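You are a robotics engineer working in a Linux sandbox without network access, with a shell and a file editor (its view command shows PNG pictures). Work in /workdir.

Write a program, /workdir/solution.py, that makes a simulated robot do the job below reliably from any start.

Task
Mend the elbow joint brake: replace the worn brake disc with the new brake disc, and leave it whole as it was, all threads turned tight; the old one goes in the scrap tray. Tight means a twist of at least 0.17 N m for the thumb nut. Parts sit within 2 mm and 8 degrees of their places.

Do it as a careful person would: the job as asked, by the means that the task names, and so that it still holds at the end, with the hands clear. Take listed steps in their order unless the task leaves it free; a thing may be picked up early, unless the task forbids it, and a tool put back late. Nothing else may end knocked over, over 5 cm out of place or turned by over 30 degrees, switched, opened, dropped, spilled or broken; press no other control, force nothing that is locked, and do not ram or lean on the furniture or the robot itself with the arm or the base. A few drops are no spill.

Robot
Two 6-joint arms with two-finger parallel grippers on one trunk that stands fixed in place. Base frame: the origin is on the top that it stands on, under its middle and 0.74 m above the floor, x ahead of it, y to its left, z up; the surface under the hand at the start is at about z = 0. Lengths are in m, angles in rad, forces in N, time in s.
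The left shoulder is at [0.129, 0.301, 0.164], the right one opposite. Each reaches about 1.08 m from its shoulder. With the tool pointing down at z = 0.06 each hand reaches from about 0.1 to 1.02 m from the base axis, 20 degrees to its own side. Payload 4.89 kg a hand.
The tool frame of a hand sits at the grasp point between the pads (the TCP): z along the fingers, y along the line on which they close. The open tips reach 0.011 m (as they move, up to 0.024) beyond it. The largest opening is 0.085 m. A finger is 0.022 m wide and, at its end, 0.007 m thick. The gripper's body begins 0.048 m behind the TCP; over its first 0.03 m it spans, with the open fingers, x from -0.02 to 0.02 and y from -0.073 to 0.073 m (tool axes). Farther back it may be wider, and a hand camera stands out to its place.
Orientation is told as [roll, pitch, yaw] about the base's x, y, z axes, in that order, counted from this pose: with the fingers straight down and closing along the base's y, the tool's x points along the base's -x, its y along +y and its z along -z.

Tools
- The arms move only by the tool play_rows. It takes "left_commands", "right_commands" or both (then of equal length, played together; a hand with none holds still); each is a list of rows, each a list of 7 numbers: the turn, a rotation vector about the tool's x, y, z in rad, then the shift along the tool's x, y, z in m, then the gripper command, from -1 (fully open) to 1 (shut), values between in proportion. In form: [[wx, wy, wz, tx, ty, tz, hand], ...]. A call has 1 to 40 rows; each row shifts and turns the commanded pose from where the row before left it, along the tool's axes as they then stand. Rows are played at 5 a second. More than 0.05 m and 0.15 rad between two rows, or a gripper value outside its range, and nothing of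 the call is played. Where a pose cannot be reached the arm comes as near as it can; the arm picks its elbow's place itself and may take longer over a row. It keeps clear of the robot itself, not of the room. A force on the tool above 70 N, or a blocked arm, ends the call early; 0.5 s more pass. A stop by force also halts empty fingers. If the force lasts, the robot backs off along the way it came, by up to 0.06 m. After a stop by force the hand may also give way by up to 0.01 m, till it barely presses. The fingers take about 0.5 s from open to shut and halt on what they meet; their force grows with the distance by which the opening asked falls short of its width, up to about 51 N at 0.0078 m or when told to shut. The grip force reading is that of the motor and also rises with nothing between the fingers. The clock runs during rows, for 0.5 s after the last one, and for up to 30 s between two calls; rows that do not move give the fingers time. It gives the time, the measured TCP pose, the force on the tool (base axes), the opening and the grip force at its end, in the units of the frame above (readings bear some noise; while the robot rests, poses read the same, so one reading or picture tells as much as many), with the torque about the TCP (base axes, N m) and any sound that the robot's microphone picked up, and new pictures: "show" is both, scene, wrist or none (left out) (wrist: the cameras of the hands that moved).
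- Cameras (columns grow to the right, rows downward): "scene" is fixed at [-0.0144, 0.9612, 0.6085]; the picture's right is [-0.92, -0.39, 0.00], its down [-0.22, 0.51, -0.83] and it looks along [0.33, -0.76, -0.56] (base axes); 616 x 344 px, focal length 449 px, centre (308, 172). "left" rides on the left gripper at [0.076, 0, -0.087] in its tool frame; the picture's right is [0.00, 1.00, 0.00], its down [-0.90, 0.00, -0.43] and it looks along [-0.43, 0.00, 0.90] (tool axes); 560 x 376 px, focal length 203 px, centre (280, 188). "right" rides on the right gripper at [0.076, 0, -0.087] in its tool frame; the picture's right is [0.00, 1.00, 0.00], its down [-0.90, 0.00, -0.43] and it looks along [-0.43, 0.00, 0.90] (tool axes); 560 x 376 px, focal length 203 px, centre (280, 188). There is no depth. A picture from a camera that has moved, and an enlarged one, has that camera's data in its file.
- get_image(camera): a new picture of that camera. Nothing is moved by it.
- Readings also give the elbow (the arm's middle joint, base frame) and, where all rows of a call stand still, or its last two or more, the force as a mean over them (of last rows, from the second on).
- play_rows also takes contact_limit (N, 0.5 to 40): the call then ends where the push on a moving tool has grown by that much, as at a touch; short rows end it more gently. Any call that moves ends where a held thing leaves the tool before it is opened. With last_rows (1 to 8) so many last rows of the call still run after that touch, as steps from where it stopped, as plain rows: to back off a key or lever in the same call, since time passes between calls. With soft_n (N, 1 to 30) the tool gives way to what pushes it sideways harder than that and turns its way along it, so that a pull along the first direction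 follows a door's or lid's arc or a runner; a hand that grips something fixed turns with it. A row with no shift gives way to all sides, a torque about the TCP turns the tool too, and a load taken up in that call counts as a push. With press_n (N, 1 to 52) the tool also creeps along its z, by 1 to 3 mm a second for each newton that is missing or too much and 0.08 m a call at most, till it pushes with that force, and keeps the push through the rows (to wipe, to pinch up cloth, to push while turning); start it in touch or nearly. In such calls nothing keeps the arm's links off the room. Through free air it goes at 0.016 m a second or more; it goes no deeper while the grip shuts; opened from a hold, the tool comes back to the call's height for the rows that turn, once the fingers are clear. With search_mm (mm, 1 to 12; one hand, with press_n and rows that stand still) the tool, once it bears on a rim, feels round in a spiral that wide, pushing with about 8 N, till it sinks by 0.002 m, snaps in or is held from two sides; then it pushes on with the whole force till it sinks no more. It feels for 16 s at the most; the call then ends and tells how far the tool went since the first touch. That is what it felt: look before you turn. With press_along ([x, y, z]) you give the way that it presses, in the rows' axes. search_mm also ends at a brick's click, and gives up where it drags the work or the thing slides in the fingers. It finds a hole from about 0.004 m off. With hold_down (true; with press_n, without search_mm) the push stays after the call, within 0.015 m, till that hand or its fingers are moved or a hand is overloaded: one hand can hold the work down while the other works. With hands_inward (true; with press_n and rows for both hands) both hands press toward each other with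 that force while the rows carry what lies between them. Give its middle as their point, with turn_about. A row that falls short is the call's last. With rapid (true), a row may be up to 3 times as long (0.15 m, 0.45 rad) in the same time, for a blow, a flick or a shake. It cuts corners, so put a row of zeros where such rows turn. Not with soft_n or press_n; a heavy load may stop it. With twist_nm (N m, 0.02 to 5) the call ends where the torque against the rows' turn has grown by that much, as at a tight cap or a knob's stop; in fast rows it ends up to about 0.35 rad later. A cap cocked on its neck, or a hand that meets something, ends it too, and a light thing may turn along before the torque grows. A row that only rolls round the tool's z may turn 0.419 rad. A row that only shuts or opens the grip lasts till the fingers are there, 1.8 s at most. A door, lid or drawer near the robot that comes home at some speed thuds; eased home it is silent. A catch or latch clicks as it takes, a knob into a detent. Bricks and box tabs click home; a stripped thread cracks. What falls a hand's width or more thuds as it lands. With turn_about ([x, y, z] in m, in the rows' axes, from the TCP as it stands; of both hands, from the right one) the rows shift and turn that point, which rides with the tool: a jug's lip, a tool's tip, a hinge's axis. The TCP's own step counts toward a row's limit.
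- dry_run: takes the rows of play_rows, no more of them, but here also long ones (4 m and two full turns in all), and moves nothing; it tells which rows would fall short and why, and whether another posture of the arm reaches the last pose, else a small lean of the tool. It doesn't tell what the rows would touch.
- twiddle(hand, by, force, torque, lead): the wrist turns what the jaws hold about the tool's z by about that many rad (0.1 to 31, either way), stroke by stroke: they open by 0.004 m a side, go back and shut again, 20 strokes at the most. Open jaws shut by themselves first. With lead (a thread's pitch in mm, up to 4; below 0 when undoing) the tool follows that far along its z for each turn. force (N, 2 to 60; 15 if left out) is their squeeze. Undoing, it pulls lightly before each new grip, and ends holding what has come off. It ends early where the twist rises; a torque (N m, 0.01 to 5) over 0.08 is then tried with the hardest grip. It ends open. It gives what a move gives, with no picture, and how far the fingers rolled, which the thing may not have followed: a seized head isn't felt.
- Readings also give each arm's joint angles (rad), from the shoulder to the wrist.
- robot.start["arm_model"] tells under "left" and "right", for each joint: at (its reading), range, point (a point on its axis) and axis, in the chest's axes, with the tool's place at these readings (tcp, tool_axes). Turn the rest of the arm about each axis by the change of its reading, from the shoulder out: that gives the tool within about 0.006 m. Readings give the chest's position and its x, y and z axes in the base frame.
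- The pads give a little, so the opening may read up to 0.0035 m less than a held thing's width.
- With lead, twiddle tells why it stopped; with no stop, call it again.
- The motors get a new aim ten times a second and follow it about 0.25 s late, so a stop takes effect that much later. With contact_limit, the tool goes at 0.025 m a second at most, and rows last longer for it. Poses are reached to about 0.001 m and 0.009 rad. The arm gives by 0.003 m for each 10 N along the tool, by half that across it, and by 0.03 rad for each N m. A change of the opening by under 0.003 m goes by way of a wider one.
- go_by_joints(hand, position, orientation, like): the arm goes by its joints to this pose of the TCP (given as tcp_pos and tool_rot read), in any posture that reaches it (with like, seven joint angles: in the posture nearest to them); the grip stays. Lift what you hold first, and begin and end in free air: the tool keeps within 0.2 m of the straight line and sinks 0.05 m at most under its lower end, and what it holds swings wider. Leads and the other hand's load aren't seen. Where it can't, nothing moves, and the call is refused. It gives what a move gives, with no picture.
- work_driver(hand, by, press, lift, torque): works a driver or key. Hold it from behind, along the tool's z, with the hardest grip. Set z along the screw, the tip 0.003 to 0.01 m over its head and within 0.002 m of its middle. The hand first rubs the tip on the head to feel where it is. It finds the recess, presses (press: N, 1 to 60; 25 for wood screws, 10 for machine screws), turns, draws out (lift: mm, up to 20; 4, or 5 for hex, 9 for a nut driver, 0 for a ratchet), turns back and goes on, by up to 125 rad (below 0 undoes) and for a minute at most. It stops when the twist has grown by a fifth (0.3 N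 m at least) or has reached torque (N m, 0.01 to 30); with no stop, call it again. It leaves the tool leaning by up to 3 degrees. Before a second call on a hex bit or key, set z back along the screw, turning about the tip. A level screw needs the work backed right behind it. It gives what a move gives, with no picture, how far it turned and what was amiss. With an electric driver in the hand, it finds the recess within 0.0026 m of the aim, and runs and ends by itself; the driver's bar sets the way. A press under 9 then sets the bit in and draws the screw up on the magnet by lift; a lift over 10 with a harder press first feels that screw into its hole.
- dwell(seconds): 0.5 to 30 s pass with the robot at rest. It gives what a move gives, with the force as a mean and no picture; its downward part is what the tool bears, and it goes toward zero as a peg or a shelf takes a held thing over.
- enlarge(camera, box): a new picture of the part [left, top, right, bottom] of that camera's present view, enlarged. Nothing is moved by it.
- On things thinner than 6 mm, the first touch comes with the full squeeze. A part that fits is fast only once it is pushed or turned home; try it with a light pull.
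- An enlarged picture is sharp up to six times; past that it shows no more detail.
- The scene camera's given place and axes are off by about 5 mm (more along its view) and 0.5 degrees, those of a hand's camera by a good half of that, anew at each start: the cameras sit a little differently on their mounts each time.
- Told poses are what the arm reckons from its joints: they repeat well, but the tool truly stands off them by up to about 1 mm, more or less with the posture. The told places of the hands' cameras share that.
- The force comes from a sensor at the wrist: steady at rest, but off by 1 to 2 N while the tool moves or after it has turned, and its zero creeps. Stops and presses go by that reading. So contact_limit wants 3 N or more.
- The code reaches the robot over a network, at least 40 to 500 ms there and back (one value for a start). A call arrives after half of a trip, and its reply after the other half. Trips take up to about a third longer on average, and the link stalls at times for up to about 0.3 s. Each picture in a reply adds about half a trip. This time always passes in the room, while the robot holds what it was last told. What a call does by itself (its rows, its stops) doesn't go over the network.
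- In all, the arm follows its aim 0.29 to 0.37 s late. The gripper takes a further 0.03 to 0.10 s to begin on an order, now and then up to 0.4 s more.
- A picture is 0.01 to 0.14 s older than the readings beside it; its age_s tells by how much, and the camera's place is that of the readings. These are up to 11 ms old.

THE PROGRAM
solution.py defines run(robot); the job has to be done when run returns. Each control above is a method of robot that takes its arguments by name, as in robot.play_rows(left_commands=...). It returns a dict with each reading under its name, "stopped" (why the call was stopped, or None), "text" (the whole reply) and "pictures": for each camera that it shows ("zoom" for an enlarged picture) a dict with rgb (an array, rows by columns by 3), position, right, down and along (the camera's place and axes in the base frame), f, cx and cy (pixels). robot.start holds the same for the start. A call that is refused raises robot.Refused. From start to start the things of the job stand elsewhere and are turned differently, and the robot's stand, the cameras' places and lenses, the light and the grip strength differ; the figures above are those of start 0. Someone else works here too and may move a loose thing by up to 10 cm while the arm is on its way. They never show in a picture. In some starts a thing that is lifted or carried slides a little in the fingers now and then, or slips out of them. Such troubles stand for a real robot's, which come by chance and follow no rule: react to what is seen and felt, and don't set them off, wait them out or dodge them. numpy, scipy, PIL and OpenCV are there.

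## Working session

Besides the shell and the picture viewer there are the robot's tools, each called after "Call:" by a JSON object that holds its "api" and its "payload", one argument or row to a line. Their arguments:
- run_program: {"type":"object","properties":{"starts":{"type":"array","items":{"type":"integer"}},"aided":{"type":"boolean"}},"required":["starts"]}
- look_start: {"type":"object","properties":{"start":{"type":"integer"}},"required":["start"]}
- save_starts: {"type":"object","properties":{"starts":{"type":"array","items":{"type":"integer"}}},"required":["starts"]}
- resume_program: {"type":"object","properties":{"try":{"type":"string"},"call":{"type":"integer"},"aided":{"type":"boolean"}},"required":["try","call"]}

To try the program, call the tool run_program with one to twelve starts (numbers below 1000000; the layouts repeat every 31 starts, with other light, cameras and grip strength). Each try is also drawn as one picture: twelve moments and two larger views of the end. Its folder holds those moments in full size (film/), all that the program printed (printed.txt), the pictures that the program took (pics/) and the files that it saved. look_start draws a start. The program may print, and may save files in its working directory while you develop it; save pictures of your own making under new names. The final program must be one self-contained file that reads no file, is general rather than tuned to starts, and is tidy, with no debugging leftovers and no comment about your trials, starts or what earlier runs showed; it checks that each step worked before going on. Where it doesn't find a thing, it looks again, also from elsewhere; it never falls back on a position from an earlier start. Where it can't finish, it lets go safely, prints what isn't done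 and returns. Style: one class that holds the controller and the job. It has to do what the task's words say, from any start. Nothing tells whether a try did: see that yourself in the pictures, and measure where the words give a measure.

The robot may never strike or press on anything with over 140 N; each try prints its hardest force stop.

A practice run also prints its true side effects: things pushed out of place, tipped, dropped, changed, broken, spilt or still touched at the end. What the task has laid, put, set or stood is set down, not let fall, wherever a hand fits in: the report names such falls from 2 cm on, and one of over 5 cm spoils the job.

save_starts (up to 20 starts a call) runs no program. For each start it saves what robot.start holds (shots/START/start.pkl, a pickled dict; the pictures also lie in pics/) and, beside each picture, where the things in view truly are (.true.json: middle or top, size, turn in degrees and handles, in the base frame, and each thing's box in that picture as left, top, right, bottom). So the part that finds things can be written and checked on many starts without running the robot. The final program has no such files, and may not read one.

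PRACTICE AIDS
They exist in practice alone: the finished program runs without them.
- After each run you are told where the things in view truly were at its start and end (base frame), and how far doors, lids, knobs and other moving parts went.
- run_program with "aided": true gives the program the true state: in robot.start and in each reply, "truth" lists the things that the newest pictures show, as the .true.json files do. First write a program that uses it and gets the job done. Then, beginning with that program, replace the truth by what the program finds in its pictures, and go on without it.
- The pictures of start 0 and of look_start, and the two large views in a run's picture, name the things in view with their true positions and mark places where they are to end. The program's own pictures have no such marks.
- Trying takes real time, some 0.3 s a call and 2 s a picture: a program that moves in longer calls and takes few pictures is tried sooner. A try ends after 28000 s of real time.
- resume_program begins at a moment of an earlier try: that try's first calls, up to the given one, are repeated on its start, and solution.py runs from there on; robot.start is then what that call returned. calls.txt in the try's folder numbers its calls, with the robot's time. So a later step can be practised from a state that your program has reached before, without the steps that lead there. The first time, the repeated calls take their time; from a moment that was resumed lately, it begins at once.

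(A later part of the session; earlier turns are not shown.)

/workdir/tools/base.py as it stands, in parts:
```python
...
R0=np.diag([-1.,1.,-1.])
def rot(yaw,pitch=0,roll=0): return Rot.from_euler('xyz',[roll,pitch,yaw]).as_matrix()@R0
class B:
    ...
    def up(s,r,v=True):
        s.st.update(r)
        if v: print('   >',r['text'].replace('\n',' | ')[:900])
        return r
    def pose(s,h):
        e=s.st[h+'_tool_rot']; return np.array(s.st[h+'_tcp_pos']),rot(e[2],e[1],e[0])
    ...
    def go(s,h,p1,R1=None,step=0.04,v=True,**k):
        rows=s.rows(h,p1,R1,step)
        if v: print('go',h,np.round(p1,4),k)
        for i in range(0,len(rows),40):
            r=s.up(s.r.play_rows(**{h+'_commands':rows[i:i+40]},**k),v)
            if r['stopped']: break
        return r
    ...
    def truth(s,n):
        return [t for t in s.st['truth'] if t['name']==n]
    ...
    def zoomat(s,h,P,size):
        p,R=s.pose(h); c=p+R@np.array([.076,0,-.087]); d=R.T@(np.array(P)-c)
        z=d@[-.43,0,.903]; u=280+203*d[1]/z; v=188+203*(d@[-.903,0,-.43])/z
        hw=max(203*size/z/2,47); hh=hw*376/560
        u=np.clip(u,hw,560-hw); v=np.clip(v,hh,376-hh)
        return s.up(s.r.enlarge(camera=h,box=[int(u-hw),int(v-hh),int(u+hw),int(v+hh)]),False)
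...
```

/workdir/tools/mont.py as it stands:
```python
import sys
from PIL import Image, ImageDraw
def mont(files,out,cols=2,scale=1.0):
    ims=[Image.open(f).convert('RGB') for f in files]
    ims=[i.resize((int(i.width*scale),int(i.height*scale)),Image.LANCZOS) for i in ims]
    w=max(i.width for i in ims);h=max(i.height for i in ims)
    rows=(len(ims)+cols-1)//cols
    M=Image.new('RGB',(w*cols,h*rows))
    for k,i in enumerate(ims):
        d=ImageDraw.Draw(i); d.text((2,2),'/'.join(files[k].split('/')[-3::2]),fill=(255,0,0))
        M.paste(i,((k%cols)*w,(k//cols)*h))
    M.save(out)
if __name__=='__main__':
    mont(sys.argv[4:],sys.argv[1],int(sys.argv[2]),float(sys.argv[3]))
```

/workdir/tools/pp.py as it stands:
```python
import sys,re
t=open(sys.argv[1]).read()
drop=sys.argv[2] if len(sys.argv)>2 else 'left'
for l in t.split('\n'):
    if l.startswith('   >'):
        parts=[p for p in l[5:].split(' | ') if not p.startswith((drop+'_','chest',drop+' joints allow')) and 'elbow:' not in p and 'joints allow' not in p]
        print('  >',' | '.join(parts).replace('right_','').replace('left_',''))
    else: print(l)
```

Call:
{"api": "run_program", "payload": {
  "starts": [0],
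  "aided": true
}}

```text
start 0: the program ran to its end; ended at 31 s after 19 calls; force stops 0; side effects: none; picture: runs/004_start0/film.png
truly, at the start (base frame, m): new brake disc middle [0.227, 0.371, 0.008], turned 138.0 degrees; joint cover middle [0.273, 0.275, 0.083], turned -90.0 degrees; scrap top [0.292, 0.519, 0.004], turned -69.0 degrees; leaflet middle [0.499, 0.394, 0.133], turned -97.0 degrees; legend plate middle [0.308, -0.01, 0.018], turned -90.0 degrees; red contact block middle [0.213, -0.02, 0.022], turned -90.0 degrees; cable gland middle [0.306, -0.102, 0.01], turned -75.0 degrees; green contact block middle [0.213, -0.065, 0.022], turned -90.0 degrees; red contact block middle [0.213, -0.11, 0.022], turned -90.0 degrees; scrap tray middle [0.292, 0.519, 0.011], turned -69.0 degrees; leaflet middle [0.572, -0.265, 0.133], turned -90.0 degrees
truly, at the end (base frame, m): new brake disc middle [0.227, 0.371, 0.008], turned 138.0 degrees; brake magnet middle [0.273, 0.275, 0.07], turned -90.0 degrees; thumb nut middle [0.273, 0.311, 0.09], turned -90.0 degrees; thumb nut middle [0.273, 0.239, 0.09], turned -90.0 degrees; joint cover middle [0.171, 0.13, 0.039], turned -90.0 degrees; worn brake disc middle [0.273, 0.275, 0.058], turned -90.0 degrees; scrap top [0.292, 0.519, 0.004], turned -69.0 degrees; leaflet middle [0.499, 0.394, 0.133], turned -97.0 degrees; scrap tray middle [0.292, 0.519, 0.011], turned -69.0 degrees; legend plate middle [0.308, -0.01, 0.018], turned -90.0 degrees; red contact block middle [0.213, -0.02, 0.022], turned -90.0 degrees
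joint cover', 'centre': [0.171, 0.13, 0.039], 'size': [0.105, 0.105, 0.078], 'yaw': -90.0, 'tilt': 0, 'foot_top_z': [0.0, 0.078]}
    T {'name': 'worn brake disc', 'centre': [0.273, 0.275, 0.058], 'size': [0.056, 0.056, 0.016], 'yaw': -90.0, 'tilt': 0, 'foot_top_z': [0.05, 0.066]}
    T {'name': 'scrap', 'top': [0.292, 0.519, 0.004], 'size': [0.104, 0.094], 'yaw': -69.0}
    T {'name': 'scrap tray', 'centre': [0.292, 0.519, 0.011], 'size': [0.11, 0.1, 0.022], 'yaw': -69.0, 'tilt': 0, 'foot_top_z': [0.0, 0.022]}
go right [0.273 0.275 0.14 ] {'show': 'wrist'}
   > time_s: 30.9 | left_tcp_pos: [-0.3512, 0.668, 0.3999] | left_tool_rot: [-0.002, 0.0, 2.416] | left_force: [-1.9, 0.1, 0.2] | left_torque: [-0.05, -0.41, 0.0] | left_grip_width: 0.0852 | left_grip_force: 0.0 | left_joint angles: [-2.882, -0.063, 0.0, 1.496, 1.431, 1.569, -0.466] | left_elbow: [0.0881, 0.4199, 0.5879] | right_tcp_pos: [0.2734, 0.2747, 0.1399] | right_tool_rot: [0.005, 0.002, -0.002] | right_force: [-0.5, 0.2, -0.5] | right_torque: [-0.02, -0.07, -0.01] | right_grip_width: 0.0852 | right_grip_force: 0.0 | right_joint angles: [1.086, 0.611, 0.0, 1.3, 1.915, 1.567, 1.087] | right_elbow: [0.1669, -0.2009, 0.512] | right joints allow a turn about the tool's z of: [1.92, -4.014] | chest position: [-0.0001, -0.0002, 0.164] | chest axes: [[1.0, 0.0, 0.0], [0.0, 1.0, 0.0], [0.0, 0.0, 1.0]]
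    T {'name': 'new brake disc', 'centre': [0.227, 0.371, 0.008], 'size': [0.056, 0.056, 0.016], 'yaw': 138.0, 'tilt': 0, 'foot_top_z': [0.0, 0.016]}
    T {'name': 'brake magnet', 'centre': [0.273, 0.275, 0.07], 'size': [0.092, 0.058, 0.024], 'yaw': -90.0, 'tilt': 0, 'foot_top_z': [0.058, 0.082]}
    T {'name': 'thumb nut', 'centre': [0.273, 0.311, 0.09], 'size': [0.023, 0.023, 0.015], 'yaw': -90.0, 'tilt': 0, 'foot_top_z': [0.082, 0.097]}
    T {'name': 'thumb nut', 'centre': [0.273, 0.239, 0.09], 'size': [0.023, 0.023, 0.015], 'yaw': -90.0, 'tilt': 0, 'foot_top_z': [0.082, 0.097]}
    T {'name': 'joint cover', 'centre': [0.171, 0.13, 0.039], 'size': [0.105, 0.105, 0.078], 'yaw': -90.0, 'tilt': 0, 'foot_top_z': [0.0, 0.078]}
    T {'name': 'worn brake disc', 'centre': [0.273, 0.275, 0.058], 'size': [0.056, 0.056, 0.016], 'yaw': -90.0, 'tilt': 0, 'foot_top_z': [0.05, 0.066]}
    T {'name': 'scrap', 'top': [0.292, 0.519, 0.004], 'size': [0.104, 0.094], 'yaw': -69.0}
    T {'name': 'scrap tray', 'centre': [0.292, 0.519, 0.011], 'size': [0.11, 0.1, 0.022], 'yaw': -69.0, 'tilt': 0, 'foot_top_z': [0.0, 0.022]}
```

```bash
cd /workdir; python3 tools/pp.py runs/004_start0/printed.txt | grep -v "^    T" | sed 's/| joint angles[^|]*//'; ls runs/004_start0/pics/*.png; cat runs/004_start0/calls.txt | cut -c1-150
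```

```text
  > time_s: 7.4 | tcp_pos: [0.3842, 0.0558, 0.2938] | tool_rot: [0.0, 0.0, 0.0] | force: [0.0, 0.6, -0.2] | torque: [-0.08, 0.01, 0.0] | grip_width: 0.0852 | grip_force: 0.0 
go right [0.273 0.275 0.28 ] {'show': 'both'}
  > time_s: 9.6 | tcp_pos: [0.2729, 0.2751, 0.2792] | tool_rot: [-0.004, 0.0, 0.0] | force: [0.1, -0.2, 0.2] | torque: [0.05, 0.01, -0.01] | grip_width: 0.0852 | grip_force: 0.0 
go right [0.273 0.275 0.16 ] {'show': 'wrist'}
  > time_s: 11.1 | tcp_pos: [0.2733, 0.2755, 0.1603] | tool_rot: [0.004, 0.0, 0.0] | force: [0.2, 0.1, 0.7] | torque: [-0.01, 0.03, 0.0] | grip_width: 0.0852 | grip_force: 0.1 
grip 0.05
  > time_s: 12.6 | tcp_pos: [0.2733, 0.2753, 0.1604] | tool_rot: [0.005, 0.0, 0.0] | force: [0.6, 0.0, 0.5] | mean force: [0.35, -0.04, 0.43] | torque: [-0.01, 0.09, 0.0] | grip_width: 0.0499 | grip_force: 0.1 
go right [0.273 0.275 0.131] {'contact_limit': 5}
  > time_s: 14.5 | tcp_pos: [0.2724, 0.2747, 0.1309] | tool_rot: [0.005, 0.0, 0.0] | force: [0.1, 0.7, 0.1] | torque: [-0.11, 0.01, -0.01] | grip_width: 0.0499 | grip_force: 0.1 
grip 0.0
  > time_s: 16.3 | tcp_pos: [0.2725, 0.2748, 0.1314] | tool_rot: [0.0, -0.004, 0.0] | force: [-0.2, 0.5, 0.2] | mean force: [-0.19, 0.56, 0.27] | torque: [-0.08, 0.0, 0.01] | grip_width: 0.0355 | grip_force: 50.8 
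go right [0.273 0.275 0.14 ] {'show': 'wrist'}
  > time_s: 17.7 | tcp_pos: [0.2731, 0.2749, 0.1401] | tool_rot: [-0.004, 0.005, 0.0] | force: [-0.3, 0.3, -1.8] | torque: [-0.04, -0.03, -0.01] | grip_width: 0.0355 | grip_force: 50.9 | heard: pop
go right [0.273 0.275 0.22 ] {'show': 'both'}
  > time_s: 19.3 | tcp_pos: [0.2732, 0.2752, 0.2206] | tool_rot: [0.0, 0.003, 0.0] | force: [-0.1, 0.3, -2.0] | torque: [-0.04, 0.0, -0.02] | grip_width: 0.0355 | grip_force: 50.8 
go right [0.17 0.13 0.22] {'show': 'both'}
  > time_s: 21.2 | tcp_pos: [0.1698, 0.1299, 0.2185] | tool_rot: [0.004, -0.006, 0.0] | force: [0.1, 0.0, -0.9] | torque: [0.0, 0.04, -0.01] | grip_width: 0.0355 | grip_force: 50.9 
go right [0.17 0.13 0.1 ] {}
  > time_s: 22.8 | tcp_pos: [0.1695, 0.1306, 0.1001] | tool_rot: [0.002, 0.004, 0.0] | force: [-0.4, -0.1, -1.8] | torque: [0.01, -0.05, 0.01] | grip_width: 0.0355 | grip_force: 50.5 
go right [0.17 0.13 0.08] {'contact_limit': 4}
  > time_s: 24.4 | tcp_pos: [0.1707, 0.1298, 0.0872] | tool_rot: [0.0, 0.004, 0.0] | force: [-0.4, -0.3, 1.2] | torque: [0.02, -0.04, 0.0] | grip_width: 0.0355 | grip_force: 50.5 | stopped in row 1 (right hand): the force on the tool changed by as much as was asked; the command
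grip 0.085
  > time_s: 25.7 | tcp_pos: [0.1707, 0.1298, 0.0871] | tool_rot: [0.0, 0.004, 0.0] | force: [-0.2, -0.3, 0.1] | mean force: [-0.3, -0.18, 0.43] | torque: [0.04, -0.03, 0.0] | grip_width: 0.0852 | grip_force: 0.2 
go right [0.17 0.13 0.2 ] {'show': 'both'}
  > time_s: 27.2 | tcp_pos: [0.1693, 0.1302, 0.2] | tool_rot: [-0.002, -0.002, -0.002] | force: [-0.3, 0.4, 0.0] | torque: [-0.06, -0.05, -0.02] | grip_width: 0.0852 | grip_force: 0.1 
go right [0.313 0.275 0.2  ] {'show': 'both'}
  > time_s: 29.3 | tcp_pos: [0.3124, 0.276, 0.2004] | tool_rot: [-0.004, -0.002, 0.0] | force: [0.6, -0.2, 0.1] | torque: [0.05, 0.08, -0.01] | grip_width: 0.0852 | grip_force: 0.0 
go right [0.273 0.275 0.14 ] {'show': 'wrist'}
  > time_s: 30.9 | tcp_pos: [0.2734, 0.2747, 0.1399] | tool_rot: [0.005, 0.002, -0.002] | force: [-0.5, 0.2, -0.5] | torque: [-0.02, -0.07, -0.01] | grip_width: 0.0852 | grip_force: 0.0 

runs/004_start0/pics/000_left.png
runs/004_start0/pics/000_right.png
runs/004_start0/pics/000_scene.png
runs/004_start0/pics/003_right.png
runs/004_start0/pics/003_scene.png
runs/004_start0/pics/004_right.png
runs/004_start0/pics/005_zoom.png
runs/004_start0/pics/010_right.png
runs/004_start0/pics/011_right.png
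runs/004_start0/pics/011_scene.png
runs/004_start0/pics/012_right.png
runs/004_start0/pics/012_scene.png
runs/004_start0/pics/016_right.png
runs/004_start0/pics/016_scene.png
runs/004_start0/pics/017_right.png
runs/004_start0/pics/017_scene.png
runs/004_start0/pics/018_zoom.png
runs/004_start0/pics/019_right.png
runs/004_start0/pics/020_zoom.png
runs/004_start0/pics/021_zoom.png
1 7.4 s play_rows
2 9.6 s play_rows
3 11.1 s play_rows
4 11.3 s enlarge
5 12.6 s play_rows
6 14.5 s play_rows
7 16.3 s play_rows
8 17.7 s play_rows
9 19.3 s play_rows
10 21.2 s play_rows
11 22.8 s play_rows
12 24.4 s play_rows
13 25.7 s play_rows
14 27.2 s play_rows
15 29.3 s play_rows
16 29.6 s enlarge
17 30.9 s play_rows
18 31.1 s enlarge
19 31.3 s enlarge
```

```bash
cd /workdir; P=runs/004_start0/pics; python3 tools/mont.py v/a.png 3 1.1 $P/003_right.png $P/004_right.png $P/005_zoom.png $P/011_right.png $P/017_right.png $P/018_zoom.png $P/019_right.png $P/020_zoom.png $P/021_zoom.png
```

```text
(no output)
```

View /workdir/v/a.png

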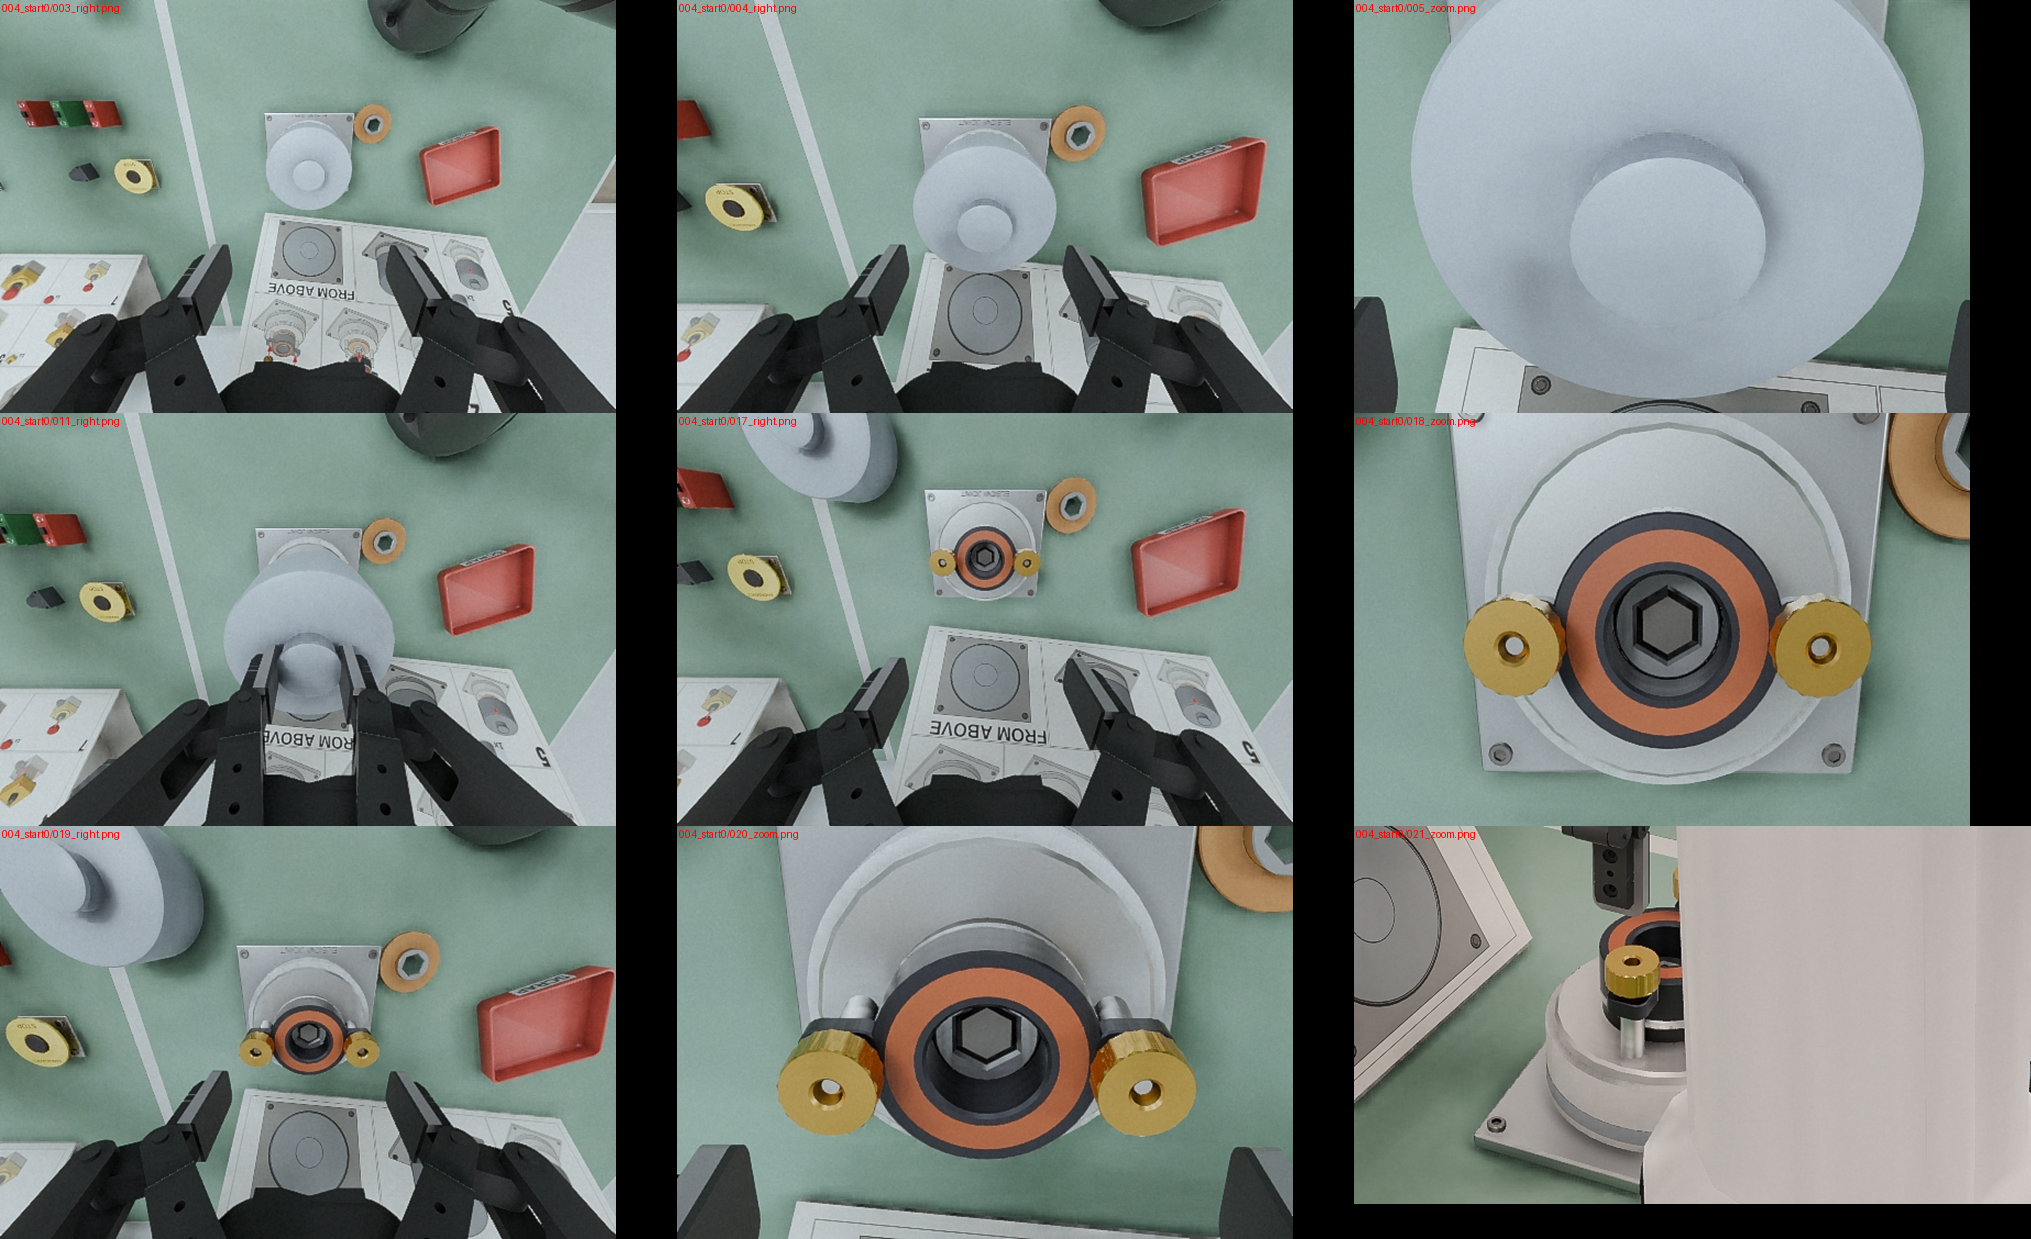

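```bash
cd /workdir; cat tools/base.py > solution.py; cat >> solution.py <<'EOF'
def run(robot):
    b=B(robot); h='right'
    p0,R=b.pose(h); cmd=p0.copy()
    def rel(d,n=1,extra=0,**k):
        nonlocal cmd
        d=np.array(d,float); cmd=cmd+d
        r=b.up(robot.play_rows(right_commands=[[0,0,0,*map(float,R0.T@d/n),-1]]*n+[[0,0,0,0,0,0,-1]]*extra,**k),False)
        print(d,n,extra,'err',np.round((np.array(r['right_tcp_pos'])-cmd)*1000,1),r['right_tool_rot'],r['time_s'],r['right_force'])
    rel([0,0,0]);rel([0,0,0]);
    for k in range(3):
        rel([0,0,0.04]);rel([0,0,0]);rel([0,0,-0.04]);rel([0,0,0])
    for k in range(2):
        rel([0.04,0,0],1,3);rel([-0.04,0,0],1,3)
    for k in range(2):
        rel([0,0.04,0],8);rel([0,-0.04,0],8)
    for k in range(5): rel([0.0003,0,0])
    for k in range(5): rel([-0.0003,0,0])
    for k in range(5): rel([0,0.0003,0])
    for k in range(5): rel([0,-0.0003,0])
    for k in range(5): rel([0,0,-0.0003])
    b.g[h]=1-2*0.04/0.085
    b.go(h,[0.273,0.239,0.14],rot(0))
    b.go(h,[0.273,0.239,0.109],rot(0),contact_limit=5,show='wrist')
    for k in range(3):
        r=b.up(robot.twiddle(hand=h,by=-6.28,force=30,lead=-1.0))
        print(r['text'].split('\n')[-6:])
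        b.up(robot.get_image(camera=h),False); print(b.truth('thumb nut'))
EOF
```

```text
(no output)
```

Call:
{"api": "resume_program", "payload": {
  "try": "004_start0",
  "call": 17,
  "aided": true
}}

```text
start 0: the program ran to its end; ended at 179 s after 55 calls; force stops 0; side effects: none; picture: runs/005_start0/film.png
truly, at the start (base frame, m): new brake disc middle [0.227, 0.371, 0.008], turned 138.0 degrees; joint cover middle [0.273, 0.275, 0.083], turned -90.0 degrees; scrap top [0.292, 0.519, 0.004], turned -69.0 degrees; leaflet middle [0.499, 0.394, 0.133], turned -97.0 degrees; legend plate middle [0.308, -0.01, 0.018], turned -90.0 degrees; red contact block middle [0.213, -0.02, 0.022], turned -90.0 degrees; cable gland middle [0.306, -0.102, 0.01], turned -75.0 degrees; green contact block middle [0.213, -0.065, 0.022], turned -90.0 degrees; red contact block middle [0.213, -0.11, 0.022], turned -90.0 degrees; scrap tray middle [0.292, 0.519, 0.011], turned -69.0 degrees; leaflet middle [0.572, -0.265, 0.133], turned -90.0 degrees
truly, at the end (base frame, m): new brake disc middle [0.227, 0.371, 0.008], turned 138.0 degrees; brake magnet middle [0.273, 0.275, 0.07], turned -90.0 degrees; thumb nut middle [0.273, 0.311, 0.09], turned -90.0 degrees; thumb nut middle [0.273, 0.239, 0.093], turned -91.0 degrees; joint cover middle [0.171, 0.13, 0.039], turned -90.0 degrees; worn brake disc middle [0.273, 0.275, 0.058], turned -90.0 degrees; scrap top [0.292, 0.519, 0.004], turned -69.0 degrees; legend plate middle [0.308, -0.01, 0.018], turned -90.0 degrees; leaflet middle [0.499, 0.394, 0.133], turned -97.0 degrees; red contact block middle [0.213, -0.02, 0.022], turned -90.0 degrees; scrap tray middle [0.292, 0.519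, 0.011], turned -69.0 degrees; green contact block middle [0.213, -0.065, 0.022], turned -90.0 degrees
| left_elbow: [0.0881, 0.4199, 0.5879] | right_tcp_pos: [0.2728, 0.2387, 0.1116] | right_tool_rot: [-0.002, 0.004, 3.133] | right_force: [0.1, -1.1, 6.2] | right_mean force: [0.07, -0.85, 6.37] | right_torque: [0.23, -0.24, 0.05] | right_grip_width: 0.0343 | right_grip_force: 0.0 | right_joint angles: [1.065, 0.56, 0.0, 1.463, 2.026, 1.573, -2.07] | right_elbow: [0.163, -0.219, 0.5241] | chest position: [-0.0001, -0.0002, 0.164] | chest axes: [[1.0, 0.0, 0.0], [0.0, 1.0, 0.0], [0.0, 0.0, 1.0]] | fingers rolled: -6.283 | strokes: 3
['right_joint angles: [1.065, 0.56, 0.0, 1.463, 2.026, 1.573, -2.07]', 'right_elbow: [0.163, -0.219, 0.5241]', 'chest position: [-0.0001, -0.0002, 0.164]', 'chest axes: [[1.0, 0.0, 0.0], [0.0, 1.0, 0.0], [0.0, 0.0, 1.0]]', 'fingers rolled: -6.283', 'strokes: 3']
[{'name': 'thumb nut', 'centre': [0.273, 0.311, 0.09], 'size': [0.023, 0.023, 0.015], 'yaw': -90.0, 'tilt': 0, 'foot_top_z': [0.082, 0.097]}, {'name': 'thumb nut', 'centre': [0.273, 0.239, 0.092], 'size': [0.023, 0.023, 0.015], 'yaw': -91.0, 'tilt': 0, 'foot_top_z': [0.084, 0.099]}]
   > time_s: 178.3 | left_tcp_pos: [-0.3512, 0.668, 0.3999] | left_tool_rot: [-0.002, 0.0, 2.416] | left_force: [-1.9, -0.1, 0.2] | left_mean force: [-1.92, -0.11, 0.12] | left_torque: [-0.02, -0.4, 0.0] | left_grip_width: 0.0852 | left_grip_force: 0.1 | left_joint angles: [-2.882, -0.063, 0.0, 1.496, 1.431, 1.569, -0.466] | left_elbow: [0.0881, 0.4199, 0.5879] | right_tcp_pos: [0.2733, 0.2386, 0.1128] | right_tool_rot: [-0.007, -0.005, 3.128] | right_force: [-0.5, -0.7, 6.2] | right_mean force: [-0.47, -0.64, 6.23] | right_torque: [0.14, -0.34, 0.04] | right_grip_width: 0.0343 | right_grip_force: 0.0 | right_joint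 angles: [1.059, 0.559, 0.0, 1.463, 2.023, 1.564, -2.068] | right_elbow: [0.1642, -0.2202, 0.525] | chest position: [-0.0001, -0.0002, 0.164] | chest axes: [[1.0, 0.0, 0.0], [0.0, 1.0, 0.0], [0.0, 0.0, 1.0]] | fingers rolled: -6.283 | strokes: 3
['right_joint angles: [1.059, 0.559, 0.0, 1.463, 2.023, 1.564, -2.068]', 'right_elbow: [0.1642, -0.2202, 0.525]', 'chest position: [-0.0001, -0.0002, 0.164]', 'chest axes: [[1.0, 0.0, 0.0], [0.0, 1.0, 0.0], [0.0, 0.0, 1.0]]', 'fingers rolled: -6.283', 'strokes: 3']
[{'name': 'thumb nut', 'centre': [0.273, 0.311, 0.09], 'size': [0.023, 0.023, 0.015], 'yaw': -90.0, 'tilt': 0, 'foot_top_z': [0.082, 0.097]}, {'name': 'thumb nut', 'centre': [0.273, 0.239, 0.093], 'size': [0.023, 0.023, 0.015], 'yaw': -91.0, 'tilt': 0, 'foot_top_z': [0.085, 0.1]}]
```

```bash
cd /workdir; python3 tools/pp.py runs/005_start0/printed.txt | grep -v "^    T" | sed 's/| joint angles[^|]*//' | grep -v "^\['right_j" | cut -c1-330
```

```text
[0. 0. 0.] 1 0 err [-0.4  0.4  0.3] [0.006, 0.002, -0.002] 31.9 [-0.1, 0.1, -0.1]
[0. 0. 0.] 1 0 err [-0.4  0.4  0.3] [0.006, 0.002, -0.002] 32.9 [-0.2, 0.3, -0.3]
[0.   0.   0.04] 1 0 err [ 0.  -0.3 -0. ] [0.006, 0.002, -0.002] 33.8 [-0.1, 0.0, -0.5]
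[0. 0. 0.] 1 0 err [ 0.1 -0.2 -0.3] [0.006, 0.002, -0.002] 34.8 [0.0, -0.1, -0.4]
[ 0.    0.   -0.04] 1 0 err [ 0.   0.2 -0.2] [0.004, 0.004, -0.002] 35.8 [0.1, 0.2, 0.4]
[0. 0. 0.] 1 0 err [-0.4  0.4  0. ] [0.006, 0.002, -0.002] 36.7 [0.0, 0.0, 0.1]
[0.   0.   0.04] 1 0 err [-0.4  0.4  0.2] [0.006, 0.002, -0.002] 37.7 [-0.4, 0.1, 0.0]
[0. 0. 0.] 1 0 err [-0.3  0.5 -0.1] [0.006, 0.002, -0.002] 38.7 [-0.2, 0.1, -0.1]
[ 0.    0.   -0.04] 1 0 err [-0.3  0.3  0.2] [0.004, 0.004, -0.002] 39.6 [0.1, 0.5, -0.1]
[0. 0. 0.] 1 0 err [-0.3  0.3  0.4] [0.006, 0.002, -0.002] 40.6 [0.3, 0.5, 0.3]
[0.   0.   0.04] 1 0 err [-0.3  0.  -0.4] [0.006, 0.002, -0.002] 41.6 [-0.2, 0.1, -0.6]
[0. 0. 0.] 1 0 err [-0.3  0.1 -0.1] [0.006, 0.002, -0.002] 42.5 [0.1, 0.5, 0.0]
[ 0.    0.   -0.04] 1 0 err [ 0.   0.4 -0.7] [0.004, 0.004, -0.002] 43.5 [-0.4, -0.1, 0.1]
[0. 0. 0.] 1 0 err [-0.1  0.4 -0.4] [0.006, 0.002, -0.002] 44.5 [-0.2, 0.2, 0.1]
[0.04 0.   0.  ] 1 3 err [ 0.   0.2 -0.1] [0.006, 0.002, -0.002] 46.0 [-0.3, 0.0, 0.0]
[-0.04  0.    0.  ] 1 3 err [-0.5  0.  -0.5] [0.006, 0.002, -0.002] 47.6 [0.1, 0.6, -0.3]
[0.04 0.   0.  ] 1 3 err [-0.3 -0.2 -0.6] [0.006, 0.002, -0.002] 49.2 [-0.3, 0.2, 0.3]
[-0.04  0.    0.  ] 1 3 err [-0.4  0.4 -0.2] [0.006, 0.002, -0.002] 50.7 [0.6, -0.1, 0.2]
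[0.   0.04 0.  ] 8 0 err [-0.4  1.   0.4] [0.006, 0.002, -0.002] 53.1 [-0.4, 0.2, -0.3]
[ 0.   -0.04  0.  ] 8 0 err [0.  0.1 0.4] [0.006, 0.002, -0.002] 55.5 [0.1, -0.2, 0.4]
[0.   0.04 0.  ] 8 0 err [-0.6  0.3 -0.4] [0.004, 0.002, -0.002] 57.8 [0.2, 0.0, 0.4]
[ 0.   -0.04  0.  ] 8 0 err [0.  0.7 0. ] [0.006, 0.002, -0.002] 60.2 [-0.4, 0.0, 0.1]
[0.0003 0.     0.    ] 1 0 err [-0.2 -0.2  0.1] [0.006, 0.002, -0.002] 61.1 [-0.1, 0.4, 0.4]
[0.0003 0.     0.    ] 1 0 err [-0.5 -0.1  0.2] [0.006, 0.002, -0.002] 62.1 [0.2, 0.8, 0.0]
[0.0003 0.     0.    ] 1 0 err [0.4 0.2 0. ] [0.006, 0.002, -0.002] 63.1 [0.1, 0.7, 0.9]
[0.0003 0.     0.    ] 1 0 err [0.1 0.2 0. ] [0.006, 0.002, -0.002] 64.1 [0.0, 0.3, 0.5]
[0.0003 0.     0.    ] 1 0 err [-0.2  0.2  0. ] [0.006, 0.002, -0.002] 65.0 [0.1, 0.6, 0.7]
[-0.0003  0.      0.    ] 1 0 err [0.1 0.2 0. ] [0.006, 0.002, -0.002] 66.0 [-0.2, 0.5, 0.6]
[-0.0003  0.      0.    ] 1 0 err [0.4 0.2 0. ] [0.006, 0.002, -0.002] 67.0 [-0.2, 0.4, 0.9]
[-0.0003  0.      0.    ] 1 0 err [-0.5 -0.2 -0.3] [0.006, 0.002, -0.002] 67.9 [0.0, 0.3, 0.6]
[-0.0003  0.      0.    ] 1 0 err [-0.1 -0.1 -0.3] [0.006, 0.002, -0.002] 68.9 [0.5, 0.6, 0.7]
[-0.0003  0.      0.    ] 1 0 err [ 0.1 -0.1 -0.3] [0.006, 0.002, -0.002] 69.9 [0.3, 0.1, 0.6]
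[0.     0.0003 0.    ] 1 0 err [-0.1  0.4  0. ] [0.006, 0.002, -0.002] 70.8 [0.3, 0.2, 0.5]
[0.     0.0003 0.    ] 1 0 err [-0.1  0.1  0. ] [0.006, 0.002, -0.002] 71.8 [0.4, 0.4, 0.8]
[0.     0.0003 0.    ] 1 0 err [-0.1 -0.2 -0.1] [0.006, 0.002, -0.002] 72.8 [0.4, 0.3, 0.6]
[0.     0.0003 0.    ] 1 0 err [-0.5  0.4  0.1] [0.006, 0.002, -0.002] 73.7 [0.1, 0.1, 0.7]
[0.     0.0003 0.    ] 1 0 err [-0.6  0.1  0. ] [0.006, 0.002, -0.002] 74.7 [0.1, -0.2, 0.6]
[ 0.     -0.0003  0.    ] 1 0 err [-0.6  0.4  0. ] [0.006, 0.002, -0.002] 75.7 [0.3, -0.1, 0.5]
[ 0.     -0.0003  0.    ] 1 0 err [ 0.  -0.2 -0.1] [0.006, 0.002, -0.002] 76.6 [-0.1, -0.1, 0.4]
[ 0.     -0.0003  0.    ] 1 0 err [ 0.   0.1 -0.1] [0.006, 0.002, -0.002] 77.6 [0.1, -0.1, 0.4]
[ 0.     -0.0003  0.    ] 1 0 err [ 0.   0.4 -0.1] [0.006, 0.002, -0.002] 78.6 [-0.1, -0.2, 0.4]
[ 0.     -0.0003  0.    ] 1 0 err [ 0.   0.7 -0.1] [0.006, 0.002, -0.002] 79.5 [0.0, 0.1, 0.4]
[ 0.      0.     -0.0003] 1 0 err [0.  0.7 0.2] [0.006, 0.002, -0.002] 80.5 [0.0, 0.1, 0.4]
[ 0.      0.     -0.0003] 1 0 err [ 0.   0.9 -0.7] [0.006, 0.002, -0.002] 81.5 [0.4, 0.2, 0.5]
[ 0.      0.     -0.0003] 1 0 err [ 0.   0.9 -0.3] [0.006, 0.002, -0.002] 82.4 [0.0, 0.0, 0.4]
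[ 0.      0.     -0.0003] 1 0 err [ 0.   0.9 -0. ] [0.006, 0.002, -0.002] 83.4 [0.2, 0.1, 0.3]
[ 0.      0.     -0.0003] 1 0 err [0.  0.9 0.3] [0.006, 0.002, -0.002] 84.4 [0.3, -0.1, 0.4]
go right [0.273 0.239 0.14 ] {}
  > time_s: 86.0 | tcp_pos: [0.2729, 0.2389, 0.1395] | tool_rot: [-0.006, -0.002, 0.009] | force: [0.2, 0.1, 0.3] | torque: [-0.02, 0.01, 0.0] | grip_width: 0.04 | grip_force: 0.0 
go right [0.273 0.239 0.109] {'contact_limit': 5, 'show': 'wrist'}
  > time_s: 88.0 | tcp_pos: [0.2733, 0.2384, 0.1087] | tool_rot: [0.004, 0.002, -0.002] | force: [0.2, 0.3, 0.3] | torque: [-0.04, 0.02, 0.0] | grip_width: 0.04 | grip_force: 0.1 
  > time_s: 113.0 | tcp_pos: [0.2727, 0.2389, 0.1107] | tool_rot: [0.003, 0.002, 3.131] | force: [-0.3, -0.6, 6.2] | mean force: [-0.4, -0.57, 6.25] | torque: [0.14, -0.29, 0.05] | grip_width: 0.0343 | grip_force: 0.1 | fingers rolled: -6.283 | strokes: 3
[{'name': 'thumb nut', 'centre': [0.273, 0.311, 0.09], 'size': [0.023, 0.023, 0.015], 'yaw': -90.0, 'tilt': 0, 'foot_top_z': [0.082, 0.097]}, {'name': 'thumb nut', 'centre': [0.273, 0.239, 0.091], 'size': [0.023, 0.023, 0.015], 'yaw': -91.0, 'tilt': 0, 'foot_top_z': [0.083, 0.098]}]
  > time_s: 145.6 | tcp_pos: [0.2728, 0.2387, 0.1116] | tool_rot: [-0.002, 0.004, 3.133] | force: [0.1, -1.1, 6.2] | mean force: [0.07, -0.85, 6.37] | torque: [0.23, -0.24, 0.05] | grip_width: 0.0343 | grip_force: 0.0 | fingers rolled: -6.283 | strokes: 3
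[{'name': 'thumb nut', 'centre': [0.273, 0.311, 0.09], 'size': [0.023, 0.023, 0.015], 'yaw': -90.0, 'tilt': 0, 'foot_top_z': [0.082, 0.097]}, {'name': 'thumb nut', 'centre': [0.273, 0.239, 0.092], 'size': [0.023, 0.023, 0.015], 'yaw': -91.0, 'tilt': 0, 'foot_top_z': [0.084, 0.099]}]
  > time_s: 178.3 | tcp_pos: [0.2733, 0.2386, 0.1128] | tool_rot: [-0.007, -0.005, 3.128] | force: [-0.5, -0.7, 6.2] | mean force: [-0.47, -0.64, 6.23] | torque: [0.14, -0.34, 0.04] | grip_width: 0.0343 | grip_force: 0.0 | fingers rolled: -6.283 | strokes: 3
[{'name': 'thumb nut', 'centre': [0.273, 0.311, 0.09], 'size': [0.023, 0.023, 0.015], 'yaw': -90.0, 'tilt': 0, 'foot_top_z': [0.082, 0.097]}, {'name': 'thumb nut', 'centre': [0.273, 0.239, 0.093], 'size': [0.023, 0.023, 0.015], 'yaw': -91.0, 'tilt': 0, 'foot_top_z': [0.085, 0.1]}]
```

```bash
cd /workdir; cat tools/base.py > solution.py; cat >> solution.py <<'EOF'
def run(robot):
    b=B(robot); h='right'
    r=b.up(robot.twiddle(hand=h,by=-31,force=30,lead=-1.0))
    print(r['text'].split('\n')[-4:])
    b.up(robot.get_image(camera=h),False); print(b.truth('thumb nut'))
    if b.st['right_grip_force']<3:
        r=b.up(robot.twiddle(hand=h,by=-31,force=30,lead=-1.0))
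        print(r['text'].split('\n')[-4:])
        b.up(robot.get_image(camera=h),False); print(b.truth('thumb nut'))
    b.g[h]=1
    p,R=b.pose(h)
    b.go(h,p+[0,0,0.02],R,step=0.004,show='wrist')
    print(b.truth('thumb nut'))
    b.go(h,p+[0,0,0.06],rot(1.5 if b.st['right_joint angles'][6]<0 else 0))
    b.go(h,p+[0,0,0.06],rot(0))
    b.zoomat(h,b.pose(h)[0]+[0,0,-0.02],0.03)
    print(b.truth('thumb nut'))
    b.zoomat(h,[.273,.239,.08],0.03)
EOF
```

```text
(no output)
```

Call:
{"api": "resume_program", "payload": {
  "try": "005_start0",
  "call": 71,
  "aided": true
}}

```text
start 0: the program ran to its end; ended at 279 s after 9 calls; force stops 0; side effects: br nut1 is still touched; picture: runs/006_start0/film.png
truly, at the start (base frame, m): new brake disc middle [0.227, 0.371, 0.008], turned 138.0 degrees; joint cover middle [0.273, 0.275, 0.083], turned -90.0 degrees; scrap top [0.292, 0.519, 0.004], turned -69.0 degrees; leaflet middle [0.499, 0.394, 0.133], turned -97.0 degrees; legend plate middle [0.308, -0.01, 0.018], turned -90.0 degrees; red contact block middle [0.213, -0.02, 0.022], turned -90.0 degrees; cable gland middle [0.306, -0.102, 0.01], turned -75.0 degrees; green contact block middle [0.213, -0.065, 0.022], turned -90.0 degrees; red contact block middle [0.213, -0.11, 0.022], turned -90.0 degrees; scrap tray middle [0.292, 0.519, 0.011], turned -69.0 degrees; leaflet middle [0.572, -0.265, 0.133], turned -90.0 degrees
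truly, at the end (base frame, m): new brake disc middle [0.227, 0.371, 0.008], turned 138.0 degrees; brake magnet middle [0.273, 0.275, 0.07], turned -90.0 degrees; thumb nut middle [0.273, 0.311, 0.09], turned -90.0 degrees; thumb nut middle [0.273, 0.239, 0.161], turned 90.0 degrees; joint cover middle [0.171, 0.13, 0.039], turned -90.0 degrees; worn brake disc middle [0.273, 0.275, 0.058], turned -90.0 degrees; scrap top [0.292, 0.519, 0.004], turned -69.0 degrees; leaflet middle [0.499, 0.394, 0.133], turned -97.0 degrees; legend plate middle [0.308, -0.01, 0.018], turned -90.0 degrees; red contact block middle [0.213, -0.02, 0.022], turned -90.0 degrees; scrap tray middle [0.292, 0.519, 0.011], turned -69.0 degrees; green contact block middle [0.213, -0.065, 0.022], turned -90.0 degrees; cable gland middle [0.306, -0.102, 0.01], turned -75.0 degrees
3, 1.576, -2.587] | right_elbow: [0.1598, -0.2251, 0.5281] | right joints allow a turn about the tool's z of: [5.585, -0.349] | chest position: [-0.0001, -0.0002, 0.164] | chest axes: [[1.0, 0.0, 0.0], [0.0, 1.0, 0.0], [0.0, 0.0, 1.0]]
[{'name': 'thumb nut', 'centre': [0.273, 0.311, 0.09], 'size': [0.023, 0.023, 0.015], 'yaw': -90.0, 'tilt': 0, 'foot_top_z': [0.082, 0.097]}, {'name': 'thumb nut', 'centre': [0.273, 0.239, 0.121], 'size': [0.023, 0.023, 0.015], 'yaw': -61.0, 'tilt': 1, 'foot_top_z': [0.113, 0.129]}]
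go right [0.2729 0.2387 0.181 ] {}
   > time_s: 275.8 | left_tcp_pos: [-0.3511, 0.668, 0.3999] | left_tool_rot: [-0.002, 0.0, 2.416] | left_force: [-1.7, -0.1, 0.8] | left_torque: [-0.03, -0.38, -0.01] | left_grip_width: 0.0852 | left_grip_force: 0.0 | left_joint angles: [-2.882, -0.063, 0.0, 1.496, 1.431, 1.569, -0.466] | left_elbow: [0.0879, 0.4199, 0.5881] | right_tcp_pos: [0.2735, 0.239, 0.1811] | right_tool_rot: [0.002, 0.0, 1.505] | right_force: [-0.1, -0.6, 3.2] | right_torque: [0.14, -0.18, 0.01] | right_grip_width: 0.0228 | right_grip_force: 50.6 | right_joint angles: [1.063, 0.501, 0.0, 1.363, 1.864, 1.569, -0.443] | right_elbow: [0.1529, -0.2379, 0.537] | right joints allow a turn about the tool's z of: [3.491, -2.618] | chest position: [-0.0001, -0.0002, 0.164] | chest axes: [[1.0, 0.0, 0.0], [0.0, 1.0, 0.0], [0.0, 0.0, 1.0]]
go right [0.2729 0.2387 0.181 ] {}
   > time_s: 278.7 | left_tcp_pos: [-0.3512, 0.668, 0.3999] | left_tool_rot: [-0.002, 0.0, 2.416] | left_force: [-1.7, 0.3, 0.9] | left_torque: [-0.08, -0.38, 0.0] | left_grip_width: 0.0852 | left_grip_force: 0.0 | left_joint angles: [-2.882, -0.063, 0.0, 1.496, 1.431, 1.569, -0.466] | left_elbow: [0.0879, 0.4199, 0.5881] | right_tcp_pos: [0.2724, 0.2388, 0.1804] | right_tool_rot: [-0.002, 0.0, 0.002] | right_force: [0.3, 0.4, -0.4] | right_torque: [-0.04, 0.04, -0.01] | right_grip_width: 0.0228 | right_grip_force: 50.4 | right_joint angles: [1.065, 0.501, 0.0, 1.365, 1.864, 1.573, 1.063] | right_elbow: [0.1529, -0.2379, 0.537] | right joints allow a turn about the tool's z of: [1.92, -4.014] | chest position: [-0.0001, -0.0002, 0.164] | chest axes: [[1.0, 0.0, 0.0], [0.0, 1.0, 0.0], [0.0, 0.0, 1.0]]
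[{'name': 'thumb nut', 'centre': [0.273, 0.311, 0.09], 'size': [0.023, 0.023, 0.015], 'yaw': -90.0, 'tilt': 0, 'foot_top_z': [0.082, 0.097]}, {'name': 'thumb nut', 'centre': [0.273, 0.239, 0.161], 'size': [0.023, 0.023, 0.015], 'yaw': 90.0, 'tilt': 1, 'foot_top_z': [0.153, 0.168]}]
```

```bash
cd /workdir; tail -8 runs/005_start0/calls.txt;  python3 tools/pp.py runs/006_start0/printed.txt | grep -v "^    T"  | cut -c1-600
```

```text
65 86.0 s play_rows
66 88.0 s play_rows
67 113.0 s twiddle
68 113.1 s get_image
69 145.6 s twiddle
70 145.8 s get_image
71 178.3 s twiddle
72 178.4 s get_image
  > time_s: 252.4 | tcp_pos: [0.2728, 0.2391, 0.1156] | tool_rot: [0.012, -0.011, -2.634] | force: [-0.2, -0.1, 5.5] | mean force: [-0.25, -0.19, 5.62] | torque: [0.09, -0.28, 0.05] | grip_width: 0.0343 | grip_force: 0.0 | joint angles: [1.065, 0.564, 0.0, 1.438, 1.988, 1.576, -2.585] | fingers rolled: -16.232 | strokes: 6
['chest position: [-0.0001, -0.0002, 0.164]', 'chest axes: [[1.0, 0.0, 0.0], [0.0, 1.0, 0.0], [0.0, 0.0, 1.0]]', 'fingers rolled: -16.232', 'strokes: 6']
[{'name': 'thumb nut', 'centre': [0.273, 0.311, 0.09], 'size': [0.023, 0.023, 0.015], 'yaw': -90.0, 'tilt': 0, 'foot_top_z': [0.082, 0.097]}, {'name': 'thumb nut', 'centre': [0.273, 0.239, 0.095], 'size': [0.023, 0.023, 0.015], 'yaw': 119.0, 'tilt': 0, 'foot_top_z': [0.088, 0.103]}]
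  > time_s: 269.7 | tcp_pos: [0.2729, 0.2387, 0.121] | tool_rot: [0.014, -0.01, -2.632] | force: [0.0, -0.9, 5.3] | torque: [0.21, -0.25, 0.03] | grip_width: 0.0228 | grip_force: 51.7 | joint angles: [1.066, 0.559, 0.0, 1.431, 1.976, 1.576, -2.587] | fingers rolled: -3.142 | strokes: 2 | stopped: it has come off its thread and is still held
['chest axes: [[1.0, 0.0, 0.0], [0.0, 1.0, 0.0], [0.0, 0.0, 1.0]]', 'fingers rolled: -3.142', 'strokes: 2', 'stopped: it has come off its thread and is still held']
[{'name': 'thumb nut', 'centre': [0.273, 0.311, 0.09], 'size': [0.023, 0.023, 0.015], 'yaw': -90.0, 'tilt': 0, 'foot_top_z': [0.082, 0.097]}, {'name': 'thumb nut', 'centre': [0.273, 0.239, 0.101], 'size': [0.023, 0.023, 0.015], 'yaw': -61.0, 'tilt': 1, 'foot_top_z': [0.093, 0.109]}]
go right [0.2729 0.2387 0.141 ] {'show': 'wrist'}
  > time_s: 271.7 | tcp_pos: [0.273, 0.2388, 0.1408] | tool_rot: [0.014, -0.01, -2.632] | force: [-0.6, -0.6, 4.8] | torque: [0.15, -0.33, 0.03] | grip_width: 0.0228 | grip_force: 50.8 | joint angles: [1.066, 0.541, 0.0, 1.407, 1.93, 1.576, -2.587]
[{'name': 'thumb nut', 'centre': [0.273, 0.311, 0.09], 'size': [0.023, 0.023, 0.015], 'yaw': -90.0, 'tilt': 0, 'foot_top_z': [0.082, 0.097]}, {'name': 'thumb nut', 'centre': [0.273, 0.239, 0.121], 'size': [0.023, 0.023, 0.015], 'yaw': -61.0, 'tilt': 1, 'foot_top_z': [0.113, 0.129]}]
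go right [0.2729 0.2387 0.181 ] {}
  > time_s: 275.8 | tcp_pos: [0.2735, 0.239, 0.1811] | tool_rot: [0.002, 0.0, 1.505] | force: [-0.1, -0.6, 3.2] | torque: [0.14, -0.18, 0.01] | grip_width: 0.0228 | grip_force: 50.6 | joint angles: [1.063, 0.501, 0.0, 1.363, 1.864, 1.569, -0.443]
go right [0.2729 0.2387 0.181 ] {}
  > time_s: 278.7 | tcp_pos: [0.2724, 0.2388, 0.1804] | tool_rot: [-0.002, 0.0, 0.002] | force: [0.3, 0.4, -0.4] | torque: [-0.04, 0.04, -0.01] | grip_width: 0.0228 | grip_force: 50.4 | joint angles: [1.065, 0.501, 0.0, 1.365, 1.864, 1.573, 1.063]
[{'name': 'thumb nut', 'centre': [0.273, 0.311, 0.09], 'size': [0.023, 0.023, 0.015], 'yaw': -90.0, 'tilt': 0, 'foot_top_z': [0.082, 0.097]}, {'name': 'thumb nut', 'centre': [0.273, 0.239, 0.161], 'size': [0.023, 0.023, 0.015], 'yaw': 90.0, 'tilt': 1, 'foot_top_z': [0.153, 0.168]}]
```

```bash
cd /workdir; P=runs/006_start0/pics; ls $P/*.png | tail -6;  python3 tools/mont.py v/a.png 3 1.1 $(ls $P/*.png | tail -5)
```

```text
runs/006_start0/pics/094_right.png
runs/006_start0/pics/097_right.png
runs/006_start0/pics/098_right.png
runs/006_start0/pics/101_zoom.png
runs/006_start0/pics/102_zoom.png
```

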